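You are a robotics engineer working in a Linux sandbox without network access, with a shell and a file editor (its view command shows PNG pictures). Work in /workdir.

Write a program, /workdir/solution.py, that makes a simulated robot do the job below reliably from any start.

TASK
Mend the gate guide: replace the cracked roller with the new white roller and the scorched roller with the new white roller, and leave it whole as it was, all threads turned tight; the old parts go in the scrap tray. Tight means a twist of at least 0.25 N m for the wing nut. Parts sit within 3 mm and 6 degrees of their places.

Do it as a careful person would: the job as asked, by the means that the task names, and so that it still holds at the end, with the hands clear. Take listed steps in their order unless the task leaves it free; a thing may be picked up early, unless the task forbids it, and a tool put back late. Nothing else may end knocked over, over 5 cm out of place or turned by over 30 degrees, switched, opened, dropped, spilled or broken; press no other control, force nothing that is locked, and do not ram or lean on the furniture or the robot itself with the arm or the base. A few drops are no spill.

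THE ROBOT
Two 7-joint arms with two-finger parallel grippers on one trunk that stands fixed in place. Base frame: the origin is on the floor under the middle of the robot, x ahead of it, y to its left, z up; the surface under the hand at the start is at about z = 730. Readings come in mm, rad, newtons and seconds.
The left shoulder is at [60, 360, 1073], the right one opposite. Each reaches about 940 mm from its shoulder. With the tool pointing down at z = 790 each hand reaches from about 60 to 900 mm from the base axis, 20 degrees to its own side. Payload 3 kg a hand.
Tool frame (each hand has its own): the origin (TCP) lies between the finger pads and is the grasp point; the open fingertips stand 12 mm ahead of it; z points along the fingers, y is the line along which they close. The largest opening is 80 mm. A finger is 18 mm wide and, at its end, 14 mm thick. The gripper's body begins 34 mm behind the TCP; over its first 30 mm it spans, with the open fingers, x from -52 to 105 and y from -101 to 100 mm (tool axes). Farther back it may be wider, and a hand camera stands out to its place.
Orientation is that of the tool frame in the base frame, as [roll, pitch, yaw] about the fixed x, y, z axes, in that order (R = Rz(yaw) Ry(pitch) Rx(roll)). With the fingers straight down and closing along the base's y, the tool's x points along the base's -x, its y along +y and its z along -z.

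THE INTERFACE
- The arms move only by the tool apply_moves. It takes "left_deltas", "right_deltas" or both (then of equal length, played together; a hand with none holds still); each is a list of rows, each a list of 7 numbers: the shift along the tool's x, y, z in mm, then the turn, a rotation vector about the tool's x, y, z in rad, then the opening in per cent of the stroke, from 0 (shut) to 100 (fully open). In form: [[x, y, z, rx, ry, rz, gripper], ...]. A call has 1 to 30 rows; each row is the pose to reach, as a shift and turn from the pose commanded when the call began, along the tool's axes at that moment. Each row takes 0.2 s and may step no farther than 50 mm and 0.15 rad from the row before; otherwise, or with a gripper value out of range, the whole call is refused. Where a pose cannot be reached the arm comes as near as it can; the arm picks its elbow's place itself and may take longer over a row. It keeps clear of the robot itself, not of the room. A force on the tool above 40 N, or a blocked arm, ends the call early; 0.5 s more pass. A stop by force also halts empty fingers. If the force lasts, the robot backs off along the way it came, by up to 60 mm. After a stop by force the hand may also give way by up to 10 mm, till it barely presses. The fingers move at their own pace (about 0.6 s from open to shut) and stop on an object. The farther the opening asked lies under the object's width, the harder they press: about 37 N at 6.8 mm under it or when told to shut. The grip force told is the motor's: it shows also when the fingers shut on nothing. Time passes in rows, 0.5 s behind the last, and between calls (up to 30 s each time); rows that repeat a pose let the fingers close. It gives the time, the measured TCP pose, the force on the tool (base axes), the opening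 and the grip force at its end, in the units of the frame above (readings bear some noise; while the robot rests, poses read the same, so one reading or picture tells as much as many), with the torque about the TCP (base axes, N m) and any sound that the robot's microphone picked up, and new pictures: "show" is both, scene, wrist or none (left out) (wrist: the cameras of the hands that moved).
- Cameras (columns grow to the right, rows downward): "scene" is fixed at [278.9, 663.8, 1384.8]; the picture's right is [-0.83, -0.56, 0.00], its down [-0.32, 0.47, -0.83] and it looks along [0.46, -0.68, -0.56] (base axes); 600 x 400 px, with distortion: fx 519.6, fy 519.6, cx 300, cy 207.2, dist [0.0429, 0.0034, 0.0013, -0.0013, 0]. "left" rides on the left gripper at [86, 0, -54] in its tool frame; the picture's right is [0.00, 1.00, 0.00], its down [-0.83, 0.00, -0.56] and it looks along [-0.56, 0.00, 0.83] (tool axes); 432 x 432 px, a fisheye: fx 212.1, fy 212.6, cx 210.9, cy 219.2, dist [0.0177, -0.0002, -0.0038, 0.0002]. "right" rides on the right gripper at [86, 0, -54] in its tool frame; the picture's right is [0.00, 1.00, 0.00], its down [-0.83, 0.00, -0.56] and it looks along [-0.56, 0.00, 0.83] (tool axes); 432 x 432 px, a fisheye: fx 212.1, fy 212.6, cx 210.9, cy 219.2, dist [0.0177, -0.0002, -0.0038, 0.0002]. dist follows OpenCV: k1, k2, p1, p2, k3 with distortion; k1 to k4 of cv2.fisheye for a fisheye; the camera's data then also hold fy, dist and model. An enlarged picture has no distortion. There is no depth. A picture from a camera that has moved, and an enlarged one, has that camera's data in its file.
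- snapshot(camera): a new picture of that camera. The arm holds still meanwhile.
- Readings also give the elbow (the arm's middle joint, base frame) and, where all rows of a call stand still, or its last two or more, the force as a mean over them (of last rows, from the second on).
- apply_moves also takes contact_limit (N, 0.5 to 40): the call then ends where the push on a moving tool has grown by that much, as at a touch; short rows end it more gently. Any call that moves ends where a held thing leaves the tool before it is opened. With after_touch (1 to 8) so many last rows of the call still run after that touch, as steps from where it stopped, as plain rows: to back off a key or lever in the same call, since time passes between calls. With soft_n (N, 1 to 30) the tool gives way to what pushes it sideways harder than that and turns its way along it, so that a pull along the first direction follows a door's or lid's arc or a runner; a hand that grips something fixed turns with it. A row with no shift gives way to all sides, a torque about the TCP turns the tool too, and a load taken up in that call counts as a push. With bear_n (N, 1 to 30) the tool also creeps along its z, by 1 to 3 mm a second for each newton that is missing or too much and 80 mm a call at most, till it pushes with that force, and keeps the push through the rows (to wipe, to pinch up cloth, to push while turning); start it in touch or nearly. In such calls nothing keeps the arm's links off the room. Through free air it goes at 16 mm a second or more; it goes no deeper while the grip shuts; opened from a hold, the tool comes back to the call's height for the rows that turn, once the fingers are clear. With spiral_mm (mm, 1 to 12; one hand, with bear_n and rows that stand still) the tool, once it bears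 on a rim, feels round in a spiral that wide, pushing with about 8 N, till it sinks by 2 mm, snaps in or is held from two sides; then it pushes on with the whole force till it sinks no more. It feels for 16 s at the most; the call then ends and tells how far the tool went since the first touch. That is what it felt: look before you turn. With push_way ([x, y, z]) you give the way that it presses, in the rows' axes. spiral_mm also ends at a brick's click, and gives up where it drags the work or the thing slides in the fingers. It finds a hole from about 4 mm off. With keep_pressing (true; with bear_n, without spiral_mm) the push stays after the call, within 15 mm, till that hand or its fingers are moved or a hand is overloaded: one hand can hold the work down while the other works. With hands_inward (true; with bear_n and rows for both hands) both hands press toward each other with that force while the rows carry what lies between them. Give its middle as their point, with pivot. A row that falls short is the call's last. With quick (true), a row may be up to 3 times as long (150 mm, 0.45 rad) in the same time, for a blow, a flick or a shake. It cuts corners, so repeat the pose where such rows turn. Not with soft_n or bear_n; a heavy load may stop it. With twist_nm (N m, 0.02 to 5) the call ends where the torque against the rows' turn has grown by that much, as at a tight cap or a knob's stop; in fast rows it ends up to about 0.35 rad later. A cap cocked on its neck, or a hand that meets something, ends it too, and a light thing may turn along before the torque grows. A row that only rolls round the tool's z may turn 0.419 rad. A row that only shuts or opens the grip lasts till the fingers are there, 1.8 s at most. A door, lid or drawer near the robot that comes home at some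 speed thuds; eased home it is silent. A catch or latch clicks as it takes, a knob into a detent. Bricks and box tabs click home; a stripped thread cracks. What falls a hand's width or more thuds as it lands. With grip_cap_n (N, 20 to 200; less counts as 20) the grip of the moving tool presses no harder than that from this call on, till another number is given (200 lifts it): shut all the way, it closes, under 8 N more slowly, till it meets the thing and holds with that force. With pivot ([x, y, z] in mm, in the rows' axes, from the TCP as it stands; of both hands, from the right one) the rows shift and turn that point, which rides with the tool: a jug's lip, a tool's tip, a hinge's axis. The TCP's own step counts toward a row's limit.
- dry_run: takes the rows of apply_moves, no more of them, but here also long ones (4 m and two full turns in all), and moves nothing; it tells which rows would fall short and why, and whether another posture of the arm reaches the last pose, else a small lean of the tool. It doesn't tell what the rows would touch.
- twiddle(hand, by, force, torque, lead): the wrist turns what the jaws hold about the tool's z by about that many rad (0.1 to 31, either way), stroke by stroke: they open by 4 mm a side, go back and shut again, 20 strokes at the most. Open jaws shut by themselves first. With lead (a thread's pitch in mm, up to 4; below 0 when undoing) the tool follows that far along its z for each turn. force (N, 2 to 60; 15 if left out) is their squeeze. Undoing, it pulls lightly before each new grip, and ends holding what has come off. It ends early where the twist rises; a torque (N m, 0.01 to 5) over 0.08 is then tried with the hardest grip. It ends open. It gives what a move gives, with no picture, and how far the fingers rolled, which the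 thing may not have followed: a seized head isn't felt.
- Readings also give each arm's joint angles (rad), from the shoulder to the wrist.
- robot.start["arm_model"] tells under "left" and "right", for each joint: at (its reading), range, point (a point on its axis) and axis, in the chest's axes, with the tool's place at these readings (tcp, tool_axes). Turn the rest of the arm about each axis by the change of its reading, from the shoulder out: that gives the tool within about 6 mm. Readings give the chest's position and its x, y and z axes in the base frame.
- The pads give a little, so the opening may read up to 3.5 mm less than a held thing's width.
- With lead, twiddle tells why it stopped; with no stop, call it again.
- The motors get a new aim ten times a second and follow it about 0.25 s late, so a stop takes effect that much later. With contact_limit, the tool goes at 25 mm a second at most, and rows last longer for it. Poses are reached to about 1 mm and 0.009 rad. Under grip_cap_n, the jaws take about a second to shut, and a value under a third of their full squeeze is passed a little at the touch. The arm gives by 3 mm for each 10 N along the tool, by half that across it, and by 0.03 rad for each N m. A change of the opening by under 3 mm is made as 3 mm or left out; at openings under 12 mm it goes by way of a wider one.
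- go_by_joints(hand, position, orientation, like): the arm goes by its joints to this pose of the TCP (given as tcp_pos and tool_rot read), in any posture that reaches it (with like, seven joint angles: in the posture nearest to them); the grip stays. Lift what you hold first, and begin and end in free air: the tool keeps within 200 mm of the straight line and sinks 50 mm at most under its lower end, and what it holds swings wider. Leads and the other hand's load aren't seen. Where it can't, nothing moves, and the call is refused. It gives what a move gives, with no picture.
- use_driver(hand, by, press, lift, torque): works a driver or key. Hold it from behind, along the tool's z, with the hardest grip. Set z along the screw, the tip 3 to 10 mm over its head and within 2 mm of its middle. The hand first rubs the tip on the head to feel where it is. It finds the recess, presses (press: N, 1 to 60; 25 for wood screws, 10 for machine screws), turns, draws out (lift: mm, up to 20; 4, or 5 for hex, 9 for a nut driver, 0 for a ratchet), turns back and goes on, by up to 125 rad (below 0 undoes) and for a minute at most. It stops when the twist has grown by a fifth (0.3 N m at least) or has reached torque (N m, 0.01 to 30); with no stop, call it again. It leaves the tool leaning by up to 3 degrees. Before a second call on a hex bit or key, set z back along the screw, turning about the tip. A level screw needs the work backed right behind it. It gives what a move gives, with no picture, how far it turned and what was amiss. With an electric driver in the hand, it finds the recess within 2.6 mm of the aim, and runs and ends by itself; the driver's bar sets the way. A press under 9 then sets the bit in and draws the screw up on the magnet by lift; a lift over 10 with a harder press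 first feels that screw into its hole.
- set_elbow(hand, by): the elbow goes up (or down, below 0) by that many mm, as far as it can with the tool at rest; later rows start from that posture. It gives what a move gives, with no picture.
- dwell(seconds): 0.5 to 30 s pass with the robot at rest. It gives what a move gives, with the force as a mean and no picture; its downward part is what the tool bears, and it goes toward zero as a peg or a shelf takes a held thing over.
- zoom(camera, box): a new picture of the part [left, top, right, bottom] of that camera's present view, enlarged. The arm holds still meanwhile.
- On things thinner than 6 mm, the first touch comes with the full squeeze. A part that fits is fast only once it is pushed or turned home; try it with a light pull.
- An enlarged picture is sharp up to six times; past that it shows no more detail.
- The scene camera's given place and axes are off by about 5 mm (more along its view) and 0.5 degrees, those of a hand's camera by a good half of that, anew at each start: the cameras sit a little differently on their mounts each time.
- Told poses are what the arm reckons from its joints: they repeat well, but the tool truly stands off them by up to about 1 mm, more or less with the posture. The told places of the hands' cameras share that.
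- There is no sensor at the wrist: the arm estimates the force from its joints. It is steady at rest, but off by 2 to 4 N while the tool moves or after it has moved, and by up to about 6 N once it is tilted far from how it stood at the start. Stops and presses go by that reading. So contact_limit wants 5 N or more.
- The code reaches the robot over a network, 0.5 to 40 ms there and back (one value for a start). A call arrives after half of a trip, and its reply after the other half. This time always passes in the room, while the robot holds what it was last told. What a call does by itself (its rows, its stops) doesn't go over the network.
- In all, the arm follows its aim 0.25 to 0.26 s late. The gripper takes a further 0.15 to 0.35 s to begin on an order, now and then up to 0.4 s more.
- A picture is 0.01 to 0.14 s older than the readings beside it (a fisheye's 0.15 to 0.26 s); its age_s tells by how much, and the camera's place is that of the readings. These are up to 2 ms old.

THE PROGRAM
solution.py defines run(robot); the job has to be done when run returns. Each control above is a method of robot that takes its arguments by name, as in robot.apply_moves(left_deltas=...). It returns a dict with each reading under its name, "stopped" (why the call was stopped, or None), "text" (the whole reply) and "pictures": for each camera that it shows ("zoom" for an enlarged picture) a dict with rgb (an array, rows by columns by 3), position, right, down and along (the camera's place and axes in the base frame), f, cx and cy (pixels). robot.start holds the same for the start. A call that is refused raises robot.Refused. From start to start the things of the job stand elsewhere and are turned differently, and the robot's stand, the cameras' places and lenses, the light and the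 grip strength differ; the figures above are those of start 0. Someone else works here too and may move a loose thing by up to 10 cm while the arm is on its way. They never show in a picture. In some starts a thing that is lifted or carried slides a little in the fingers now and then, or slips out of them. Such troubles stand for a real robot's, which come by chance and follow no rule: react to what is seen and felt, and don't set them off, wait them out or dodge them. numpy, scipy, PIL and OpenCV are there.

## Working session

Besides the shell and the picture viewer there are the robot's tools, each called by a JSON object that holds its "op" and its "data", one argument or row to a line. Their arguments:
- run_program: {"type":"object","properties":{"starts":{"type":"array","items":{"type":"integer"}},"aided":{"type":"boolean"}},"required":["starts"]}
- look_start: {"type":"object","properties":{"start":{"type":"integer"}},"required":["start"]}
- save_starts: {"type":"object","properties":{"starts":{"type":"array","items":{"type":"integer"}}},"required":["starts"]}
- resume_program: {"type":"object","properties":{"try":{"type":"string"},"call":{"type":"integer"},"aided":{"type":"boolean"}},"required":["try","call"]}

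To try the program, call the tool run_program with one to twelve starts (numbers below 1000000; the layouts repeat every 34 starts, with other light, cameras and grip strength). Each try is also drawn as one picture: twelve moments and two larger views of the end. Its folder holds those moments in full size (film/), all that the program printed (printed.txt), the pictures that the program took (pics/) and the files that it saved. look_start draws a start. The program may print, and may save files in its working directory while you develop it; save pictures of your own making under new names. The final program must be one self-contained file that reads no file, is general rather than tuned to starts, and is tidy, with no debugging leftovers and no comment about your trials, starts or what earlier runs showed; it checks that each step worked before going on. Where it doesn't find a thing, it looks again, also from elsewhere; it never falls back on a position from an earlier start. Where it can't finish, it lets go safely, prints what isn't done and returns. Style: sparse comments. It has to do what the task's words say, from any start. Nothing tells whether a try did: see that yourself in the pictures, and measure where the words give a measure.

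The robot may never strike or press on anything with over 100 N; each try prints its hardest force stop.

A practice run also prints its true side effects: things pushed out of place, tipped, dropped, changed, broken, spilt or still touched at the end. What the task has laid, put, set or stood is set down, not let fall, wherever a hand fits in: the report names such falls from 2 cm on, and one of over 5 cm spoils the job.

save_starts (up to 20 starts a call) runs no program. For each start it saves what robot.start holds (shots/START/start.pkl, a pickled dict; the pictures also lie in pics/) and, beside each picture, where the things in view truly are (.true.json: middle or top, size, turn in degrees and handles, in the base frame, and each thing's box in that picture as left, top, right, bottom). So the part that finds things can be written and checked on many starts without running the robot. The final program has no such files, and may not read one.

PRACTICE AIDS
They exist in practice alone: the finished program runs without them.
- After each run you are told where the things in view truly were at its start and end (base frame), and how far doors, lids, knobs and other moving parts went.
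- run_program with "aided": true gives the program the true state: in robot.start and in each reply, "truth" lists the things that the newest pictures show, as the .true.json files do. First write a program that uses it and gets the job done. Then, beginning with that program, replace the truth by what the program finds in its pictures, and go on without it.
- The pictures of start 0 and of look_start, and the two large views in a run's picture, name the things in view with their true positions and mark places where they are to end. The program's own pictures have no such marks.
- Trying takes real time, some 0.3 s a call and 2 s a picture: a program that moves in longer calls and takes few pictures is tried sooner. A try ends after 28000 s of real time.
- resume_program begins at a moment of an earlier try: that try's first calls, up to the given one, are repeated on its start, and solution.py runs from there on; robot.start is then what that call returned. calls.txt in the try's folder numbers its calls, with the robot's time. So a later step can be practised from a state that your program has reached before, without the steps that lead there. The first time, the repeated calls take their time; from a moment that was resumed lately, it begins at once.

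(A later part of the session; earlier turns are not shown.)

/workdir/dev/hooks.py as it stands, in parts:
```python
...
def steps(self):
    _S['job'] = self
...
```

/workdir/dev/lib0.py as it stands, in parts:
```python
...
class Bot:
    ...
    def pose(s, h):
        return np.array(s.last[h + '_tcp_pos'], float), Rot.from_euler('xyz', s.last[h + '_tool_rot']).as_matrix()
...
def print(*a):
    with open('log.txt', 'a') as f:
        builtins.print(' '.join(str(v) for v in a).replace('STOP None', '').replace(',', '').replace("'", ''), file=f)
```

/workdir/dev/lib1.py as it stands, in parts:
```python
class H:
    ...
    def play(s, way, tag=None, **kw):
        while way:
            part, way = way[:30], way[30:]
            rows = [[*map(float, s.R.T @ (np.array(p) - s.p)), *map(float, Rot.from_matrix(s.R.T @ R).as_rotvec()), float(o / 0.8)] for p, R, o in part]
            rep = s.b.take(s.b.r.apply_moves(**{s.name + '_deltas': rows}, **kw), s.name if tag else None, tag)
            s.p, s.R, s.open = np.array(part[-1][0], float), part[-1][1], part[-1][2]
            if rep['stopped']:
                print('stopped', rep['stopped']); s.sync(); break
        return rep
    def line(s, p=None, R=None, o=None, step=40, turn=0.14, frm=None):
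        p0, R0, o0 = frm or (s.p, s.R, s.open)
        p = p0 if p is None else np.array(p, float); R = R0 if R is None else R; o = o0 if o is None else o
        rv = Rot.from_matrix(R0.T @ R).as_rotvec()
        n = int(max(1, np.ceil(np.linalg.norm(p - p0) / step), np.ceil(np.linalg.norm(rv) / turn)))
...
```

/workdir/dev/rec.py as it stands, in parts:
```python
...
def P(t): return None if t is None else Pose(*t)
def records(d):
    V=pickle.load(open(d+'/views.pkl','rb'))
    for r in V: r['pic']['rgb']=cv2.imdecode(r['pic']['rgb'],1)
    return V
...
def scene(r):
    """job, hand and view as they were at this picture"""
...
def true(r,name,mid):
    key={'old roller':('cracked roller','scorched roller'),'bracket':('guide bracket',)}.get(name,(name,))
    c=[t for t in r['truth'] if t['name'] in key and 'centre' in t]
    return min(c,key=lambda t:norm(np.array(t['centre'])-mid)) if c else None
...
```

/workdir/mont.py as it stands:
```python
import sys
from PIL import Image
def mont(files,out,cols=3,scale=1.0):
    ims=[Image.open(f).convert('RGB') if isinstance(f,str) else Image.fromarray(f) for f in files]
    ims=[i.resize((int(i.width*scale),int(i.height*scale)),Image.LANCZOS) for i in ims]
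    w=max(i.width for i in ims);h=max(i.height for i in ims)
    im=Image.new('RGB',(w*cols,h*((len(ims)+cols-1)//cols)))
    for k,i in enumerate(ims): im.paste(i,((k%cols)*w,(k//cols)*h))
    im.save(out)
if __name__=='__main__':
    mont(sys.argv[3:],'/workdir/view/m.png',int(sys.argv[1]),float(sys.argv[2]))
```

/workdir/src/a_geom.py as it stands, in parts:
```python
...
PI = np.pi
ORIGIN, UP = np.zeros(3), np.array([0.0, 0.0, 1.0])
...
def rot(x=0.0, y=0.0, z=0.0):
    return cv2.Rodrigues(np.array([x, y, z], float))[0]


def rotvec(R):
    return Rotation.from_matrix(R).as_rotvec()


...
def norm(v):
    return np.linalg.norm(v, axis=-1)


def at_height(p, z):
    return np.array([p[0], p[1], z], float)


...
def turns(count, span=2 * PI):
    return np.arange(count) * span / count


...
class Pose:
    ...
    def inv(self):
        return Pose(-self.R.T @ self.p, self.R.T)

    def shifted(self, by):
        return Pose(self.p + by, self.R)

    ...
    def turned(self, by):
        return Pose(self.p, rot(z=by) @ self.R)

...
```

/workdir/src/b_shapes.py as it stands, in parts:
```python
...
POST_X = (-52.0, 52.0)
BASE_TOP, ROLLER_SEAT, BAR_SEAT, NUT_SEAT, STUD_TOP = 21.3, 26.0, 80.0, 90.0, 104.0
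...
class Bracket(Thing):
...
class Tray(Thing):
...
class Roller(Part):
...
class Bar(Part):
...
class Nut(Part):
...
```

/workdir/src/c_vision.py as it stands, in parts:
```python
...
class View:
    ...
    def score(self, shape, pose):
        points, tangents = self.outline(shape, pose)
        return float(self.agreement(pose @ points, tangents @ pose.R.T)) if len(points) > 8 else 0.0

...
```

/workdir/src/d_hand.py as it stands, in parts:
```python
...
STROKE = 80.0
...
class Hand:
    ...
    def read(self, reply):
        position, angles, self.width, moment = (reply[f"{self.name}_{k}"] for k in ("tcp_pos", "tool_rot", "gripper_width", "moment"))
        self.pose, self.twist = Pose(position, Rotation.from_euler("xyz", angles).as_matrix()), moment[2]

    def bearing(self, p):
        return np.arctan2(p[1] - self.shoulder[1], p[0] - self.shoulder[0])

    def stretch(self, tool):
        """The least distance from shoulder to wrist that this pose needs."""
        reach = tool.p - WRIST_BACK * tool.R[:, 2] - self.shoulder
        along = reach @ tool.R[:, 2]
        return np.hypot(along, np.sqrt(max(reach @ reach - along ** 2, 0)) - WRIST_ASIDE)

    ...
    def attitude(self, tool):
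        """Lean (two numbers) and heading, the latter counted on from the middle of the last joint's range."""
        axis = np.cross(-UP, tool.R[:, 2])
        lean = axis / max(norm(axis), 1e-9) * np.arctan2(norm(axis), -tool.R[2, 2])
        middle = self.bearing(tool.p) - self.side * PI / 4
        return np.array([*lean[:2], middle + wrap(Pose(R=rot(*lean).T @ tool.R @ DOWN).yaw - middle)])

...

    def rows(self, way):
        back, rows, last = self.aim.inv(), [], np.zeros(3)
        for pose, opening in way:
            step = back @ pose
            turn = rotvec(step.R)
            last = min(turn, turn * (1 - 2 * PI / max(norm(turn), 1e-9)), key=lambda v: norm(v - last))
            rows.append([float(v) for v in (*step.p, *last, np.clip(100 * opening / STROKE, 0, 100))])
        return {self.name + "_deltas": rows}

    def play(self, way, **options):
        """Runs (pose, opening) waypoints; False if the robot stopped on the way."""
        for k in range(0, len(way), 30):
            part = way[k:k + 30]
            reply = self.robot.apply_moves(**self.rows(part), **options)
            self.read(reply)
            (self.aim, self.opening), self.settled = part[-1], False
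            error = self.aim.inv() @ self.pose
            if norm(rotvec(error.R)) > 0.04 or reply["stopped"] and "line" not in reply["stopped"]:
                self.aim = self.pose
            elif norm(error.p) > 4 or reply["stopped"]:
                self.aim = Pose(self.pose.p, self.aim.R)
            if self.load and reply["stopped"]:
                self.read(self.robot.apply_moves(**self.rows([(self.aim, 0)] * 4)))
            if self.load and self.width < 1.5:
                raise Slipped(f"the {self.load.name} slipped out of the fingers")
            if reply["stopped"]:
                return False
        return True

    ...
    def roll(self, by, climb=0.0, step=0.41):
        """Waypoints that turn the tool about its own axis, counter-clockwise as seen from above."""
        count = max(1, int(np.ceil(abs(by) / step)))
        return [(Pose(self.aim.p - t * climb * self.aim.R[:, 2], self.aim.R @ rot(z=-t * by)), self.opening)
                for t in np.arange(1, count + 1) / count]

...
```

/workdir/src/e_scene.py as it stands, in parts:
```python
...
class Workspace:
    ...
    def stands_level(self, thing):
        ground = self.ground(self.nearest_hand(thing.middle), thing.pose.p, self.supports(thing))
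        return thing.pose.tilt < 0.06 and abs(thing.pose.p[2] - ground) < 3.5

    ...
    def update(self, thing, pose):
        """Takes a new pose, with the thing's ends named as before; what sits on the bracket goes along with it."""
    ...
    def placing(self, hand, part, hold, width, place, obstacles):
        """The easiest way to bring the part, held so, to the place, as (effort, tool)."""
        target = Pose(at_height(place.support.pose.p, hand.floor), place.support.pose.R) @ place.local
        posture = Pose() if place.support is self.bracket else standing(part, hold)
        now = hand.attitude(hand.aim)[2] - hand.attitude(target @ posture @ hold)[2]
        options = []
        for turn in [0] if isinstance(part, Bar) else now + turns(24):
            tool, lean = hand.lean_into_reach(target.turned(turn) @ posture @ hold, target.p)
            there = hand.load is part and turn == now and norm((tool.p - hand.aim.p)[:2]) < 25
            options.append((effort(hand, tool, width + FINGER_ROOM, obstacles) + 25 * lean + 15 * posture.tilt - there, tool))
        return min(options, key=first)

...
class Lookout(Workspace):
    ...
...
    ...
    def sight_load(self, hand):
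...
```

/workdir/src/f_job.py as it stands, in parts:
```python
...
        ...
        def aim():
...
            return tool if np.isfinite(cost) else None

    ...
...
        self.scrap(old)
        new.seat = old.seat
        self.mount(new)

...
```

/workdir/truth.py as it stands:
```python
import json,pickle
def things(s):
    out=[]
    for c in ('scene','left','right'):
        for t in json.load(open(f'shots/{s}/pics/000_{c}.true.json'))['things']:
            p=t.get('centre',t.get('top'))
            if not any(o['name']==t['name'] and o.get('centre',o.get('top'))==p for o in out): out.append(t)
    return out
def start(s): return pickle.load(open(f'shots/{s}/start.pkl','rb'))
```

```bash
        """Colours relative to the board's, which takes out the camera's cast and exposure."""
        board = view.colours(self.board.pose @ grid(ORIGIN, np.subtract(Board.half, 10), 8))
        board = board[np.isfinite(board[:, 0])]
        return view.colours(points) - (np.median(board, 0) if len(board) else np.nan)

    def focus(self, views, thing):
        """Tells the views what may hide the thing from them."""
        for view in views:
            hand = view.hand
            view.cover = fingers(view.opening).blank().moved(view.tool)
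            for other in self.things:
                if other not in (thing, self.tray):
                    view.cover += other.shape.blank().moved(view.tool @ hand.load_pose if other is hand.load else other.pose)

    def viewpoint(self, hand, target, height, heading=0.0):
        """A pose over the target, or as near to that as the arm gets, with the camera turned to it."""
        bearing = hand.bearing(target)
        for back in range(10, 700, 10):
            p = at_height(target - back * rot(z=bearing)[:, 0], BOARD_TOP + height)
            tool = Pose(p, tool_axes(bearing, min(0.7, np.arctan2(back - 10, height))) @ rot(z=-heading))
            if hand.stretch(tool) < EASY_STRETCH - 15:
                break
        return tool

    def views_round(self, hand, target, radius, height, headings):
        views = []
        for heading in headings:
            self.travel(hand, self.viewpoint(hand, target, height, heading * hand.side))
            views.append(hand.look(target, radius))
            views[-1].mask_hand()
        return views

    def overview(self, x, y, z):
        views = []
        for hand in self.hands:
            self.travel(hand, Pose([x, y * hand.side, z], tool_axes(0, 0.3)), alone=False)
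            views.append(hand.look())
            views[-1].mask_hand()
        return views

    def find_coloured(self, views, kind, name, probes, test):
        """Seeks one more thing of a kind on the board, where the probe points show its colour."""
        spots = self.board.pose @ grid(ORIGIN, np.subtract(Board.half, 15), 5)
        share = np.max([test(self.tints(view, spots[:, None] + probes)).mean(1) for view in views], 0)
        free = np.all([share > 0.3] + [thing.gap_to(spots) > 22 for thing in self.things], 0)
        if free.any():
            postures = [Pose().turned(self.board.pose.yaw - a) for a in turns(36 if kind.period else 1, PI)]
            poses = search(views, kind.shape, postures, spots[free], 5, keep=4)
            score, pose = max((best_fit([view], kind.shape, poses, [6, 6, 0, 0, 0, 0.1 * kind.period], 4) for view in views), key=first)
            if score > 0.3:
                self.things.append(kind(name, pose))

    def take_stock(self, views):
        poses = search(views, BOARD, [Pose().turned(a) for a in around(0.36, 0.025)], grid(self.board.pose.p, (200, 330), 10), 10)
        self.board.pose = best_fit(views, BOARD, poses, [10, 10, 0, 0, 0, 0.03], 8)[1]
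        self.things = []
        self.find_coloured(views, Bracket, "bracket", grid(BASE_TOP * UP, 36, 12), is_blue)
        self.find_coloured(views, Tray, "scrap tray", grid(TRAY_FLOOR * UP, 36, 12), is_red)
        for _ in POST_X:
            self.find_coloured(views, Roller, "white roller", grid(35 * UP, 10, 10), is_white)
        if len(self.things) < 4:
            return False
        self.bracket, self.tray, *self.new = self.things
        self.bar = Bar("bridge bar", None, Pose(BAR_SEAT * UP))
        self.nuts = [Nut("wing nut", None, Pose([x, 0, NUT_SEAT])) for x in POST_X]
        self.old = [Roller("old roller", None, Pose([x, 0, ROLLER_SEAT])) for x in POST_X]
        for part in (self.bar, *self.nuts, *self.old):
            part.pose = self.bracket.pose @ part.seat
            self.things.append(part)
        return True

    def calibrate(self, hand):
        """Fits the camera's seat on the hand and the guide's pose together, from the fingers and three views."""
        views = self.views_round(hand, self.bracket.middle, 115, 175, (-1.2, 0, 1.2))
        own = hand.find_own_fingers()
        guide = sum((part.shape.blank().moved(part.seat) for part in self.nuts + self.old), BRACKET + BAR.moved(self.bar.seat))
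        pose = self.bracket.pose
        for step, rise in ((3, 0), (1, 2)):
            poses = search(views, guide, [pose.turned(a / 100) for a in around(7 * step, step)], grid(ORIGIN, 3 * step ** 2, step, rise), step)
            score, pose = best_fit(views, guide, poses, [3, 3, 1, 0, 0, 0.03], step)
        if score < 0.5:
            return False
        mount = hand.mount
        terms = [(v, guide, lambda x, v=v: (v.tool @ nudged(mount, x[:6])).inv() @ nudged(pose, x[6:])) for v in views]
        terms.append((own, fingers(own.opening), lambda x: nudged(mount, x[:6]).inv()))
        x = fit_edges(terms, [1, 1, 1, 0.004, 0.004, 0.004, 2, 2, 1, 0, 0, 0.02], 1.3)
        hand.mount = nudged(mount, x[:6])
        self.update(self.bracket, nudged(pose, x[6:]))
        hand.floor = self.bracket.pose.p[2]
        # The cracked roller is the paler one.
        flange = ring(23, 7).edges[:, :3]
        self.old.sort(key=lambda old: -np.nansum([self.tints(view, old.pose @ flange)[:, 0] for view in views]))
        return True

    def survey(self):
        for station in ((590, 190, 1060), (520, 300, 1120), (660, 170, 1020), (620, 330, 1000)):
            if self.take_stock(self.overview(*station)):
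                hands = sorted(self.hands, key=lambda hand: -norm(self.nuts[0].middle - hand.shoulder))
                if all(self.calibrate(hand) for hand in hands):
                    return
            for hand in self.hands:
                self.travel(hand, hand.home, alone=False)
        raise Trouble("the guide, the tray and two white rollers were not all found")

    def sight(self, hand, thing):
        """Looks closely where the thing should be, from two sides if its height is unsure. True if it is there."""
        level, step = self.stands_level(thing), thing.grain
        if thing in self.parts and self.on_posts(thing):
            self.sight(hand, self.bracket)
        views = [hand.look(thing.middle, thing.radius + 14)]
        if level:
            start = Pose(at_height(thing.pose.p, self.ground(hand, thing.pose.p, self.supports(thing))), rot(z=thing.pose.yaw))
            spots, spread = grid(ORIGIN, 8 * step, step), [2, 2, 0.1, 0.003, 0.003, 0.02 * thing.period]
        else:
            start, spots, spread = thing.pose, grid(ORIGIN, 4, step, 12), [2, 2, 2, 0.05, 0.05, 0.06]
            inward = -np.copysign(1.3, hand.heading(hand.aim) + hand.side * PI / 4)
            for way in map(hand.roll, (inward, -inward, inward / 2, -inward / 2)):
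                if all(np.isfinite(effort(hand, pose.raised(-6), STROKE, self.obstacles())) for pose, _ in way):
                    hand.play(way)
                    views.append(hand.look(thing.middle, thing.radius + 14))
                    break
        self.focus(views, thing)
        spins = around(PI / 2, 0.17) if isinstance(thing, Nut) else around(2 * thing.period, 1) * step / thing.half[0]
        poses = search(views, thing.shape, [start @ Pose(R=rot(z=a)) for a in spins], spots, step)
        score, pose = best_fit(views, thing.shape, poses, spread, min(step, 1.6))
        if score >= thing.least_score:
            self.update(thing, pose)
        return score >= thing.least_score

    def sight_load(self, hand):
        """Measures how the part sits in the fingers. False if that can't be made out."""
        part, held = hand.load, hand.load_pose
        view = hand.look(hand.pose @ held @ (part.height / 2 * UP), part.radius + 8)
        view.cover = fingers(view.opening).blank().moved(view.tool)
        spins = around(0.65 if isinstance(part, Nut) else 0, 0.15)
        postures = [view.tool @ Pose(R=rot(y=a)) @ held @ Pose(R=rot(z=b)) for a in around(0.5, 0.08) for b in spins]
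        slides = grid(ORIGIN, 16, 2)[:, [0, 2, 1]] @ view.tool.R.T
        fits = []
        for pose in [view.tool @ held] + search([view], part.shape, postures, slides, 2):
            local, play = view.tool.inv() @ pose, 1.5 if fits else 0.2
            x = fit_edges([(view, part.shape, lambda x: hand.mount.inv() @ nudged(Pose(), x) @ local)],
                          [1.5, 1, play, 0.02, 0.05, 0.1 if isinstance(part, Nut) else 0.01], 1.6)
            local = nudged(Pose(), x) @ local
            fits.append((view.score(part.shape, view.tool @ local) + (0 if fits else 0.04), local))
        score, local = max(fits, key=first)
        if score > 0.4:
            hand.load_pose = local
        return score > 0.4

    def candidates(self, views, thing, tilts, centre, reach):
        """Likely poses of the thing: at rest on the ground or on other things, or threaded on a post."""
        others, low = [t for t in self.things if t is not thing], np.subtract(centre, reach + 120)[:2]
        field = grid(centre, reach + 120, 2).reshape(reach + 121, -1, 3)
        floors = np.dstack([self.ground(views[0].hand, field, under) for under in (self.supports(thing), others)])
        hull_points = thing.shape.edges[::len(thing.shape.edges) // 90, :3]

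        def settle(posture, spots):
            points = posture @ hull_points
            i, j = np.round((spots[:, None, :2] + points[:, :2] - low) / 2).astype(int).T
            below, above = (floors[j, i] - points[:, 2, None, None]).max(0).T
            return np.vstack([np.column_stack([spots[:, :2], below]), np.column_stack([spots[:, :2], above])[above > below]])

        postures = thing.postures(tilts)
        poses = search(views, thing.shape, postures, grid(centre, reach, 4), 4, 8, settle)
        posts = self.bracket.pose @ [(x, 0, z) for x in POST_X for z in np.arange(ROLLER_SEAT, STUD_TOP + 1, 2)]
        for hole in thing.holes:
            poses += search(views, thing.shape, [Pose(R=p.R) @ Pose(-hole) for p in postures if p.tilt < 0.4], posts, 3, 4)
        twins = [t.middle for t in others if type(t) is type(thing)]
        return [pose for pose in poses if all(norm(pose @ (thing.height / 2 * UP) - p) > 0.8 * thing.height for p in twins)]

    def looks_like(self, views, thing, pose):
        if not isinstance(thing, Roller):
            return True
        probes = pose @ grid(Roller.height / 2 * UP, 12, 6, 18)
        return (max(is_white(self.tints(view, probes)).mean() for view in views) > 0.3) == (thing in self.new)

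    def hunt(self, thing):
        """Seeks a thing that is not where it was: near there, then all over the board and round it."""
        last = at_height(thing.middle, BOARD_TOP + 20)
        beat = [self.board.pose @ (x, y, 20) for x in (-200, 90) for y in (-420, -140, 140, 420)]
        stations = [(last, thing.rests, 130), (last, thing.leans, 70)]
        stations += [(p, thing.rests, 150) for p in sorted(beat, key=lambda p: norm(p - last))]
        stations += [(t.middle, thing.leans, 130) for t in self.supports(thing)]
        for centre, tilts, reach in stations:
            if not tilts:
                continue
            hand = self.nearest_hand(centre)
            views = self.views_round(hand, centre, reach + thing.radius, 215, (-0.8, 0.8))
            poses = self.candidates(views, thing, tilts, centre, reach)
            for step, least in ((3, thing.least_score - 0.12), (1.6, thing.least_score)):
                self.focus(views, thing)
                score, pose = best_fit(views, thing.shape, poses, [3, 3, 2, 0.1, 0.1, 0.1], step) if poses else (0, None)
                if score < least or not self.looks_like(views, thing, pose):
                    break
                if step < 3:
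                    return self.update(thing, pose)
                centre, poses = pose @ (thing.height / 2 * UP), [pose]
                height = 170 if self.bracket.gap_to(centre) < 60 else 125
                views = self.views_round(self.nearest_hand(centre), centre, thing.radius + 14, height, (0.8, -0.8))
        raise Trouble(f"the {thing.name} is nowhere to be seen")

    def find(self, hand, thing):
        """True if the thing is where it was thought to be; if not, it is sought and the hands have moved."""
        if self.sight(hand, thing):
            return True
        if thing in self.parts and self.on_posts(thing):
            self.visit(self.bracket)
        self.hunt(thing)
        return False

    def visit(self, thing):
        hand = self.nearest_hand(thing.middle)
        self.travel(hand, self.viewpoint(hand, thing.middle, 170))
        self.find(hand, thing)
E
cat > src/f_job.py <<'E'


# ---------------------------------------------------------------- the job

FORK, FORK_CLEAR, FORK_LAG = 25.0, 60.0, 0.77
TIGHT = 0.55


class Job(Lookout):
    def let_go(self, hand):
        part, hand.load = hand.load, None
        part.pose = hand.pose @ hand.load_pose
        self.withdraw(hand, max(hand.width, part.grips[0][1]) + FINGER_ROOM)

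    def withdraw(self, hand, opening):
        hand.grip(opening)
        hand.move(hand.aim.raised(HEADROOM), step=20, settle=True)

    def pick(self, part, plan):
        hand = plan.hand
        hand.opening = plan.width + FINGER_ROOM
        self.travel(hand, plan.tool.raised(HEADROOM))
        reached = hand.lower(plan.tool, 8) < 3
        if reached:
            hand.grip(0)
        if not reached or abs(hand.width - plan.width) > 5:
            self.withdraw(hand, plan.width + FINGER_ROOM)
            return False
        rise = hand.floor + STUD_TOP + 10 - (part.pose @ part.holes)[:, 2].min() if self.on_posts(part) else 8
        hand.load, hand.load_pose = part, hand.pose.inv() @ part.pose
        if hand.move(hand.aim.raised(rise), step=4, contact_limit=12):
            return True
        hand.lower(plan.tool, 0)
        self.let_go(hand)
        return False

    def put(self, hand, place):
        """Carries the load to the place and lets go; sets it down on the board if it won't go there."""
        part, misses = hand.load, 0

        def aim():
            cost, tool = self.placing(hand, part, hand.load_pose.inv(), hand.width, place, self.obstacles(part))
            return tool if np.isfinite(cost) else None

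        for attempt in range(16):
            on_posts = place.support is self.bracket
            entry = STUD_TOP - place.local.p[2] if on_posts else 0
            hover, tool = entry + 22 if on_posts else HEADROOM, aim()
            if tool is None or misses > (3 if on_posts else 0) or attempt == 9:
                places = self.parking(part, hand.aim.p)
                place, misses = places[attempt % len(places)], 0
                continue
            aside = self.bracket.pose.R[:, 1] * np.sign(self.bracket.pose.R[:, 1] @ (hand.shoulder - tool.p))
            if not self.travel(hand, tool.raised(hover).shifted(75 * aside * (on_posts and part is self.bar))):
                continue
            if place.support is not self.board and not self.find(hand, place.support):
                continue
            self.travel(hand, tool.raised(hover))
            if not self.sight_load(hand) and on_posts:
                misses += 2
            exact = aim()
            if exact is None or norm(exact.p - tool.p) > 12 or norm(rotvec(exact.R.T @ tool.R)) > 0.1:
                continue
            exact = exact.shifted(1.2 * (misses > 0) * rot(z=2.1 * misses)[:, 0])
            if hand.lower(exact.raised(0.5), entry + 4) < (2.5 if on_posts else 3.5 if attempt < 4 else 25):
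                return self.let_go(hand)
            misses += 1
            hand.move(exact.raised(hover), step=10)
        raise Trouble(f"the {part.name} could not be set down")

    def carry(self, part, plan):
        """One try at a plan. Afterwards the hand is empty and the part has been seen again."""
        hand = plan.hand
        try:
            picked = self.pick(part, plan)
            if picked:
                self.put(hand, plan.place)
        except Slipped as slip:
            print(slip)
            picked, hand.load, fell_from = True, None, (hand.pose @ hand.load_pose).p
            if norm((fell_from - part.pose.p)[:2]) > 10:
                part.pose = Pose(at_height(fell_from, hand.floor), rot(z=(hand.pose @ hand.load_pose).yaw))
            self.withdraw(hand, plan.width + FINGER_ROOM)
        self.find(hand, part)
        return picked

    def bring(self, part, places, arrived):
        """Moves the part until it is seen to have arrived, by way of the board where one hold can't do it."""
        failures = 0
        for _ in range(14):
            if isinstance(part, Nut) and self.on_posts(part) and not arrived():
                self.unscrew(part)
            if arrived():
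                return
            plan = None if part.toppled else self.plan(part, places(), self.hands, failures)
            plan = plan or self.plan(part, self.parking(part, np.array([600, 0, BOARD_TOP])), self.hands, failures)
            if plan is None:
                raise Trouble(f"no hand can take the {part.name} where it lies")
            plan.hand.opening = STROKE
            self.travel(plan.hand, plan.tool.raised(HEADROOM))
            if not self.find(plan.hand, part):
                continue
            plan = self.plan(part, [plan.place], [plan.hand], failures)
            if plan is None or not self.carry(part, plan):
                failures += 1
                for other in self.parts if failures == 2 else []:
                    if other is not part and not self.on_posts(other) and other.gap_to(part.middle) < 200:
                        self.visit(other)
        raise Trouble(f"the {part.name} could not be brought to its place")

    def lay_aside(self, part):
        self.bring(part, lambda: self.parking(part, part.middle),
                   lambda: self.stands_level(part) and self.bracket.gap_to(part.middle) > 10)

    def scrap(self, part):
        self.bring(part, lambda: self.tray_places(part),
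                   lambda: self.tray.gap_to(part.middle) < -12 and part.middle[2] < BOARD_TOP + TRAY_FLOOR + 32)

    def mount(self, part, above=0.0):
        self.bring(part, lambda: [Place(self.bracket, part.seat.raised(above))], lambda: self.seated(part, above))

    # The fingers stand round a wing nut's hub like a fork and push its wings, half a turn at a time.

    def fork(self, hand, nut):
        bearing = hand.bearing(nut.pose.p)
        upright = Pose(nut.pose.p + 18 * UP, tool_axes(bearing + wrap(nut.pose.yaw - bearing, PI)))
        tool, lean = hand.lean_into_reach(upright, upright.p, EASY_STRETCH)
        return tool.raised(max(-2, 35 * lean - 2 - self.rise_of(nut)))

    def rise_of(self, nut):
        return float(np.clip(self.off_seat(nut).p[2], 0, THREAD_LENGTH))

    def engage(self, hand, nut):
        hand.opening = FORK_CLEAR
        self.travel(hand, self.fork(hand, nut).raised(46))
        if not self.find(hand, nut) or not self.on_posts(nut) or nut.pose.tilt > 0.12:
            return False
        tool, hand.opening = self.fork(hand, nut), FORK + 12
        hand.move(tool.raised(32))
        if hand.lower(tool, 8) > 3:
            hand.move(tool.raised(46))
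            return False
        hand.grip(FORK)
        return True

    def swing_back(self, hand, by):
        hand.opening = FORK_CLEAR
        way = hand.roll(by)
        hand.play([(hand.aim, FORK_CLEAR)] + way + [(way[-1][0], FORK)])

    def disengage(self, hand, nut, back):
        hand.grip(FORK + 16)
        hand.play(hand.roll(back))
        nut.pose = Pose(at_height(nut.pose.p, hand.aim.p[2] - 16), rot(z=hand.attitude(hand.aim)[2]))
        hand.opening = FORK_CLEAR
        hand.move(hand.aim.raised(46), step=20, settle=True)

    def unscrew(self, nut):
        hand = self.nearest_hand(nut.middle)
        if not self.engage(hand, nut):
            return
        left = THREAD_LENGTH - self.rise_of(nut)
        hand.play(hand.roll(PI / 2 - hand.heading(hand.aim), step=0.15))
        for stroke in range(int(np.ceil(2 * left / THREAD_PITCH)) + 2):
            self.swing_back(hand, -PI)
            climb = float(np.clip(left, 0, THREAD_PITCH / 2))
            hand.play(hand.roll(PI, climb, 0.41 if stroke else 0.2))
            left -= climb
        self.swing_back(hand, -PI)
        hand.play(hand.roll(PI / 2 + FORK_LAG))
        self.disengage(hand, nut, -FORK_LAG)

    def pull_tight(self, hand, slack):
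        """Turns on in small steps, reading the twist at rest. True once it is surely tight."""
        twists = []
        for _ in range(12):
            hand.play(hand.roll(-0.03))
            twists.append(hand.twist - slack)
            if len(twists) > 1 and min(twists[-2:]) > TIGHT - 0.15 and np.mean(twists[-2:]) > TIGHT:
                return True
            if len(twists) > 4 and np.mean(twists[-3:]) < 0.2:
                break
        return False

    def run_down(self, hand, nut):
        left, slack = self.rise_of(nut), [hand.twist]
        for _ in range(int(2 * left / THREAD_PITCH) + 8):
            before = hand.heading(hand.aim)
            by = max(before + PI / 2, 0.01)
            sink = float(np.clip(left, 0, by * THREAD_PITCH / (2 * PI)))
            free = hand.play(hand.roll(-by, -sink, 0.41 if left > 2.6 else 0.11), twist_nm=0.6 if left > 2.6 else 0.45)
            left -= (before - hand.heading(hand.aim)) * THREAD_PITCH / (2 * PI)
            if free:
                slack.append(hand.twist)
                self.swing_back(hand, PI)
            elif self.pull_tight(hand, np.median(slack)):
                return True
        return False

    def screw_on(self, nut):
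        for attempt in range(7):
            if attempt in (2, 4):
                self.lay_aside(nut)
            if not self.seated(nut, self.rise_of(nut)):
                self.mount(nut, THREAD_LENGTH)
            hand = self.nearest_hand(nut.middle)
            if self.engage(hand, nut):
                tight = self.run_down(hand, nut)
                self.disengage(hand, nut, FORK_LAG)
                if self.find(hand, nut) and tight and self.seated(nut):
                    return
        raise Trouble("a wing nut does not come tight")

    def replace(self, index):
        old = self.old[index]
        new = min((roller for roller in self.new if roller.seat is None),
                  key=lambda roller: -old.seat.p[0] * (self.bracket.pose.inv() @ roller.pose.p)[0])
        self.scrap(old)
        new.seat = old.seat
        self.mount(new)

    def check_tray(self):
        for old in self.old:
            self.visit(old)
            self.scrap(old)

    def steps(self):
        return [("find the parts", self.survey),
                ("take off the first wing nut", lambda: self.lay_aside(self.nuts[0])),
                ("take off the second wing nut", lambda: self.lay_aside(self.nuts[1])),
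                ("take off the bar", lambda: self.lay_aside(self.bar)),
                ("replace the cracked roller", lambda: self.replace(0)),
                ("replace the scorched roller", lambda: self.replace(1)),
                ("put the bar back", lambda: self.mount(self.bar)),
                ("screw the first wing nut tight", lambda: self.screw_on(self.nuts[0])),
                ("screw the second wing nut tight", lambda: self.screw_on(self.nuts[1])),
                ("check the scrap tray", self.check_tray)]

    def stand_clear(self, hand):
        if hand.load:
            try:
                self.put(hand, self.parking(hand.load, hand.aim.p)[0])
            except Slipped:
                hand.load = None
            except Trouble:
                hand.lower(Pose(at_height(hand.aim.p, hand.floor + 13), hand.aim.R), 0)
                self.let_go(hand)
        hand.grip(max(hand.opening, FORK_CLEAR))
        self.travel(hand, hand.home, alone=False)


def run(robot):
    job = Job(robot)
    steps = job.steps()
    try:
        while steps:
            steps[0][1]()
            steps.pop(0)
        print("The gate guide is mended and the old rollers are in the scrap tray.")
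    except (Trouble, robot.Refused) as trouble:
        print(f"Stopped: {trouble}. Not done: {', '.join(name for name, _ in steps)}.")
    for hand in sorted(job.hands, key=lambda hand: hand.load is None):
        try:
            job.stand_clear(hand)
        except (Trouble, robot.Refused) as trouble:
            print(f"The {hand.name} hand is not clear: {trouble}.")
E
python3 - <<'E'
s=open('/workdir/dev/hooks.py').read()
s=s[:s.index('def _part(')]+'''def _part(j, h, p, *a, **k): _S['part'] = j.things.index(p)
def _load(r, j, h):
    v = _S['view']; sc = v.score(h.load.shape, v.tool @ h.load_pose); d = h.load_pose @ _S['held'].inv()
    log('  load', _v(), r, f"{sc:.2f} w {h.width} slid {d.p} {np.degrees(rotvec(d.R))}", _cmp(h.load, v.tool @ h.load_pose))
_wrap(Hand, 'look', lambda v, *a, **k: (_S.update(view=v), _view(v, *a, **k)))
_wrap(Job, 'sight', lambda r, j, h, p, *a, **k: log('  brack' if p is j.bracket and r else '  sight', _v(), h.name, r, f"{_S['score']:.2f}", _cmp(p)), _part)
_wrap(Job, 'sight_load', _load, lambda j, h: _S.update(held=h.load_pose))
_wrap(Job, 'calibrate', lambda r, j, h: log('  calib', _v(), h.name, r, f"{_S['score']:.2f}", h.mount.p - MOUNT.p, np.degrees(rotvec(h.mount.R @ MOUNT.R.T)).round(2).tolist(), j.old[0].seat.p[0], _cmp(j.bracket)),
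      lambda j, h: [log('  found', _cmp(t)) for t in j.things[:4] if len(_S['views']) < 5])
_wrap(Job, 'hunt', lambda r, j, p, *a, **k: log('  HUNTED', _v(), f"{_S['score']:.2f} cpu {time.process_time():.0f}", _cmp(p)), lambda j, p, *a, **k: (_part(j, None, p), log('  HUNT', p.name, f"cpu {time.process_time():.0f}")))
_wrap(Job, 'candidates', lambda r, j, v, t, tilts, c, reach: log('  station', _v(), len(tilts), c, len(r), _true(t.name, t.middle) and [_true(t.name, t.middle).get(k) for k in ('centre', 'tilt')]))
_wrap(Job, 'pick', lambda r, j, p, pl: r or log('  pick False'), lambda j, p, pl: log('  pick', pl.hand.name, p.name, pl.width, pl.tool.p, np.degrees(pl.hand.attitude(pl.tool)), f"stretch {pl.hand.stretch(pl.tool):.0f} cost {pl.cost:.1f} to", pl.place.support.name))
_wrap(Hand, 'lower', lambda r, h, g, *a, **k: log('  lower', f"short {r:.1f} off {h.pose.p - g.p} w {h.width} stretch {h.stretch(g):.0f}", h.load and h.load.name))
_wrap(Job, 'pull_tight', lambda r, j, h, s: log('  tight', r, f"slack {s:.2f}", _S.pop('tw')), lambda *a: _S.update(tw=[]))
_wrap(Job, 'unscrew', None, lambda j, n: log('  unscrew'))
_wrap(Job, 'run_down', None, lambda j, h, n: log('  run_down', f"{j.rise_of(n):.1f}"))
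_wrap(Hand, 'read', lambda r, h, rep: _S.get('tw', []).append(h.twist))
_steps = Job.steps
def steps(self):
    _S['job'] = self
    return [(name, (lambda name=name, step=step: (_S.update(step=name), log('STEP', name, f"cpu {time.process_time():.0f}"), step()))) for name, step in _steps(self)]
Job.steps = steps
_run = run
def run(robot):
    try: _run(Proxy(robot))
    except Exception: log('CRASH', traceback.format_exc()); print('CRASH')
    finally: log('END', f"cpu {time.process_time():.0f}"); pickle.dump(_S['views'], open('views.pkl', 'wb'))
'''
s=s.replace("board=_P(j.board)","board=_P(j.board.pose)")
open('/workdir/dev/hooks.py','w').write(s)
s=open('/workdir/dev/rec.py').read()
s=s.replace("j.board=P(r['board'])","j.board.pose=P(r['board'])").replace("for k,(sh,pose,*cov) in enumerate(items):","for k,(sh,pose) in enumerate(items):").replace("v.outline(sh,pose,*cov)","v.outline(sh,pose)")
open('/workdir/dev/rec.py','w').write(s)
E
./build.sh dev; wc -l src/*
```

```text
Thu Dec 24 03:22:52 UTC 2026
  161 src/a_geom.py
  144 src/b_shapes.py
  177 src/c_vision.py
  148 src/d_hand.py
  408 src/e_scene.py
  266 src/f_job.py
 1304 total
```

```bash
cd /workdir && cat > dev/t_plan.py <<'E'
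exec(open('dev/rec.py').read())
from truth import things
from multiprocessing import Pool
import traceback
class Fake:
    Refused=KeyError
    def __init__(s,k):
        s.start=start(k);s.st=dict(s.start);s.t=0
        s.P={n:Pose(s.st[n+'_tcp_pos'],Rotation.from_euler('xyz',s.st[n+'_tool_rot']).as_matrix()) for n in('left','right')}
    def apply_moves(s,**kw):
        n='left' if 'left_deltas' in kw else 'right';rows=np.array(kw[n+'_deltas']);d=np.diff(np.vstack([np.zeros(7),rows]),axis=0)
        assert len(rows)<=30 and norm(d[:,:3]).max()<50
        for q in d: assert norm(q[3:6])<.15 or (norm(q[3:5])<1e-6 and abs(q[5])<.419),q
        h=[h for h in s.job.hands if h.name==n][0]
        s.mx=max([getattr(s,'mx',0)]+[h.stretch(s.P[n]@Pose(r[:3],rot(*r[3:6]))) for r in rows])
        p=s.P[n]=s.P[n]@Pose(rows[-1,:3],rot(*rows[-1,3:6]));s.t+=.2*len(rows)+.5
        s.st.update({n+'_tcp_pos':p.p,n+'_tool_rot':Rotation.from_matrix(p.R).as_euler('xyz'),n+'_gripper_width':rows[-1,6]*.8 or s.w,'stopped':None})
        return s.st
def one(k):
    r=Fake(k);j=r.job=Job(r);T=things(k);out=[];t0=time.process_time()
    def survey():
        def g(n): return [t for t in T if t['name']==n]
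        def ps(t): return Pose(at_height(t.get('centre',t.get('top')),742),rot(z=np.radians(t['yaw'])))
        tr=ps(g('scrap tray')[0]);b=g('brown job board')
        j.board.pose=(ps(b[0]) if b else tr.shifted([-77,-270,0])).turned(PI/2)
        j.things=[Bracket('bracket',ps(g('guide bracket')[0])),Tray('tray',tr)]+[Roller('white roller',ps(t)) for t in g('white roller')]
        j.bracket,j.tray,*j.new=j.things
        j.bar=Bar("bar",None,Pose(BAR_SEAT*UP));j.nuts=[Nut("nut",None,Pose([x,0,NUT_SEAT])) for x in POST_X];j.old=[Roller("old roller",None,Pose([x,0,ROLLER_SEAT])) for x in POST_X]
        for p in(j.bar,*j.nuts,*j.old): p.pose=j.bracket.pose@p.seat;j.things.append(p)
    j.survey=survey;j.sight=lambda *a:True;j.sight_load=lambda *a:True
    def rd(h,n): h.play(h.roll(-.1,-9.3));return True
    j.run_down=rd;pk=j.pick
    def pick(p,pl): r.w=pl.width;out.append(f"{pl.hand.name[0].upper()}{p.name[0]}>{pl.place.support.name[:2]}{np.degrees(np.arccos(min(1,-pl.tool.R[2,2]))):.0f}");return pk(p,pl)
    j.pick=pick
    try:
        for name,step in j.steps(): step()
    except Exception as e: out.append(traceback.format_exc()[-400:])
    return f"{k} t{r.t:.0f} cpu{time.process_time()-t0:.0f} mx{r.mx:.0f} "+' '.join(out)
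if __name__=='__main__':
    for l in Pool(2).imap(one,[int(a) for a in sys.argv[1:]] or range(34)): print(l)
E
cat > dev/t_sight.py <<'E'
exec(open('dev/rec.py').read())
from multiprocessing import Pool
cv2.setNumThreads(1)
_bf=best_fit;S={}
def best_fit(*a): r=_bf(*a);S['s']=r[0];return r
def one(d):
    V=records(d);out=[]
    for k,r in enumerate(V):
        w=r['who'][-1]
        if w not in('sight','sight_bracket','sight_load'): continue
        j,h,v=scene(r)
        if w=='sight_load': j.sight_load(h);t=h.load;t.pose=v.tool@h.load_pose;S['s']=v.score(t.shape,t.pose)
        else:
            t=j.bracket if w=='sight_bracket' else j.things[r['part']]
            if not j.stands_level(t): continue
            j.sight(h,t)
        T=true(r,t.name,t.middle)
        if T and norm(t.middle-T['centre'])<20: out.append((d[9:],h.name,k,t.name+(' held' if w=='sight_load' else ''),t.middle-T['centre'],S['s'],rot(z=-h.attitude(v.tool)[2])))
    return out
R=sum(Pool(2).map(one,sorted(glob.glob(sys.argv[1]))),[])
off={key:np.median([r[4] for r in R if r[:2]==key and r[3]=='bracket'] or [ORIGIN],0) for key in set(r[:2] for r in R)}
np.set_printoptions(precision=2)
for n in sorted(set(r[3] for r in R)):
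    Q=[r for r in R if r[3]==n];e=np.array([r[6]@(r[4]-off[r[:2]]) for r in Q]);s=np.array([r[5] for r in Q])
    print(n,len(Q),e.mean(0),e.std(0),'score',np.percentile(s,[0,10,50]),Q[s.argmin()][:3],'worst',e[norm(e).argmax()],Q[norm(e).argmax()][:3])
E
python3 dev/t_plan.py 0 1 3 7 11 12 13 17 21 31; python3 dev/t_sight.py 'runs/01[34]_*'
```

```text
0 t456 cpu9 mx683 Ln>bo0 Ln>bo0 Lb>bo0 Lo>tr0 Rw>br20 Lo>tr0 Rw>br36 Lb>br0 Ln>br0 Ln>br0
1 t471 cpu14 mx682 Rn>bo0 Rn>bo0 Rb>bo0 Lo>tr36 Lw>br36 Ro>bo0 Lo>tr0 Rw>br20 Rb>br0 Rn>br0 Rn>br0
3 t441 cpu12 mx709 Rn>bo0 Rn>bo12 Rb>bo0 Lo>tr8 Rw>br0 Ro>tr36 Rw>br16 Rb>br0 Rn>br0 Rn>br8
7 t441 cpu15 mx703 Rn>bo4 Rn>bo0 Rb>bo0 Lo>tr16 Lw>br20 Lo>tr32 Rw>br0 Rb>br0 Rn>br8 Rn>br0
11 t339 cpu10 mx707 Ln>bo0 Rn>bo0 Rb>bo0 Lo>tr4 Lw>br36 Lo>tr16 Rw>br46 options)
  File "/workdir/src/d_hand.py", line 87, in play
    reply = self.robot.apply_moves(**self.rows(part), **options)
  File "/workdir/dev/t_plan.py", line 13, in apply_moves
    for q in d: assert norm(q[3:6])<.15 or (norm(q[3:5])<1e-6 and abs(q[5])<.419),q
                       ^^^^^^^^^^^^^^^^^^^^^^^^^^^^^^^^^^^^^^^^^^^^^^^^^^^^^^^^^^
AssertionError: [-3.8 -4.8 -3.9 -0.1 -0.   0.1  0. ]

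12 t467 cpu12 mx709 Ln>bo0 Ln>bo8 Lb>bo1 Lo>tr12 Lw>br8 Lo>tr16 Rw>br36 Lw>br38 Lb>br0 Ln>br4 Ln>br4
13 t441 cpu12 mx692 Rn>bo0 Rn>bo0 Rb>bo0 Lo>tr12 Lw>br36 Lo>tr0 Rw>br36 Rb>br0 Rn>br0 Rn>br0
17 t474 cpu13 mx690 Rn>bo0 Rn>bo0 Rb>bo0 Lo>tr26 Lw>br36 Ro>bo4 Lo>tr0 Rw>br36 Rb>br0 Rn>br0 Rn>br0
21 t437 cpu8 mx705 Ln>bo0 Ln>bo4 Lb>bo0 Lo>tr0 Lw>br0 Lo>tr12 Rw>br26 Lb>br0 Ln>br0 Ln>br8
31 t476 cpu12 mx708 Rn>bo0 Rn>bo0 Rb>bo0 Lo>tr36 Lw>br36 Ro>bo0 Lo>tr0 Rw>br20 Rb>br0 Rn>br0 Rn>br0
```

```bash
cd /workdir && cat > dev/sub.py <<'E'
def sub(p,*pairs):
    s=open(p).read()
    for a,b in pairs:
        assert s.count(a)==1,(p,a,s.count(a))
        s=s.replace(a,b)
    open(p,'w').write(s)
E
python3 - <<'E'
exec(open('dev/sub.py').read())
sub('src/d_hand.py',('''    def rows(self, way):
        back, rows, last = self.aim.inv(), [], np.zeros(3)
        for pose, opening in way:
            step = back @ pose
            turn = rotvec(step.R)
            last = min(turn, turn * (1 - 2 * PI / max(norm(turn), 1e-9)), key=lambda v: norm(v - last))
            rows.append([float(v) for v in (*step.p, *last, np.clip(100 * opening / STROKE, 0, 100))])
        return {self.name + "_deltas": rows}
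''','''    def rows(self, way):
        """As many of the waypoints as fit into one call."""
        back, rows, last = self.aim.inv(), [], np.zeros(3)
        for pose, opening in way[:30]:
            step = back @ pose
            turn = rotvec(step.R)
            turn = min(turn, turn * (1 - 2 * PI / max(norm(turn), 1e-9)), key=lambda v: norm(v - last))
            if rows and norm(turn - last) > 0.148 and norm(turn[:2]) > 1e-6:
                break
            rows.append([float(v) for v in (*step.p, *turn, np.clip(100 * opening / STROKE, 0, 100))])
            last = turn
        return rows

    def send(self, rows, **options):
        reply = self.robot.apply_moves(**{self.name + "_deltas": rows}, **options)
        self.read(reply)
        return reply["stopped"]
'''),
('''        for k in range(0, len(way), 30):
            part = way[k:k + 30]
            reply = self.robot.apply_moves(**self.rows(part), **options)
            self.read(reply)
            (self.aim, self.opening), self.settled = part[-1], False
            error = self.aim.inv() @ self.pose
            if norm(rotvec(error.R)) > 0.04 or reply["stopped"] and "line" not in reply["stopped"]:
                self.aim = self.pose
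            elif norm(error.p) > 4 or reply["stopped"]:
                self.aim = Pose(self.pose.p, self.aim.R)
            if self.load and reply["stopped"]:
                self.read(self.robot.apply_moves(**self.rows([(self.aim, 0)] * 4)))
''','''        while way:
            rows = self.rows(way)
            stopped = self.send(rows, **options)
            (self.aim, self.opening), way, self.settled = way[len(rows) - 1], way[len(rows):], False
            error = self.aim.inv() @ self.pose
            if norm(rotvec(error.R)) > 0.04 or stopped and "line" not in stopped:
                self.aim = self.pose
            elif norm(error.p) > 4 or stopped:
                self.aim = Pose(self.pose.p, self.aim.R)
            if self.load and stopped:
                self.send(self.rows([(self.aim, 0)] * 4))
'''),('''            if reply["stopped"]:
                return False''','''            if stopped:
                return False'''))
sub('src/e_scene.py',('''        now = hand.attitude(hand.aim)[2] - hand.attitude(target @ posture @ hold)[2]
        options = []
        for turn in [0] if isinstance(part, Bar) else now + turns(24):''','''        heading = hand.attitude(target @ posture @ hold)[2]
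        now, options = hand.attitude(hand.aim)[2] - heading, []
        for turn in [0] if isinstance(part, Bar) else [now, *(hand.bearing(target.p) - heading + turns(24))]:'''))
sub('dev/t_sight.py',("w=r['who'][-1]","w=r['who'][-2]"))
E
python3 dev/t_plan.py 11 12; python3 dev/t_sight.py 'runs/01[34]_*'
```

```text
11 t457 cpu11 mx707 Ln>bo0 Rn>bo0 Rb>bo0 Lo>tr4 Lw>br36 Lo>tr20 Rw>br46 Rb>br0 Ln>br0 Rn>br0
12 t466 cpu11 mx709 Ln>bo0 Ln>bo8 Lb>bo1 Lo>tr12 Lw>br8 Lo>tr16 Rw>br36 Lw>br34 Lb>br0 Ln>br4 Ln>br4
bracket 243 [-0.   -0.04 -0.  ] [0.51 0.64 0.01] score [0.68 0.77 0.82] ('start13', 'right', 55) worst [ 0.2  -2.52 -0.  ] ('start29', 'right', 80)
bridge bar 22 [ 0.13 -0.01  0.03] [0.53 0.49 0.01] score [0.9  0.91 0.94] ('start1', 'right', 74) worst [-0.39 -1.37  0.02] ('start11', 'right', 54)
bridge bar held 25 [-0.39 -0.1   0.41] [0.47 0.44 0.56] score [0.69 0.73 0.79] ('start12', 'left', 54) worst [-1.02 -0.37  1.27] ('start5', 'right', 58)
old roller 21 [ 1.    0.04 -0.74] [0.59 0.9  0.66] score [0.44 0.62 0.72] ('start1', 'right', 37) worst [ 0.99  1.61 -1.77] ('start5', 'left', 37)
old roller held 18 [-0.22  0.02  1.21] [0.67 0.68 0.81] score [0.45 0.61 0.77] ('start1', 'right', 36) worst [ 0.39 -1.64  2.38] ('start11', 'left', 40)
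white roller 22 [ 0.35  0.05 -0.04] [0.57 0.32 0.21] score [0.71 0.72 0.79] ('start0', 'right', 42) worst [1.35 0.37 0.03] ('start0', 'right', 42)
white roller held 22 [-0.17  0.24  0.95] [0.63 0.43 0.86] score [0.63 0.65 0.7 ] ('start5', 'right', 44) worst [-1.24  0.49  2.81] ('start5', 'right', 49)
wing nut 34 [0.97 0.04 0.02] [0.49 0.38 0.  ] score [0.57 0.58 0.66] ('start10', 'right', 17) worst [ 2.2  -0.88  0.01] ('start11', 'left', 25)
wing nut held 37 [0.15 0.11 0.93] [1.42 0.46 0.92] score [0.56 0.59 0.64] ('start2', 'right', 24) worst [ 4.81 -0.6  -1.47] ('start11', 'left', 24)
```

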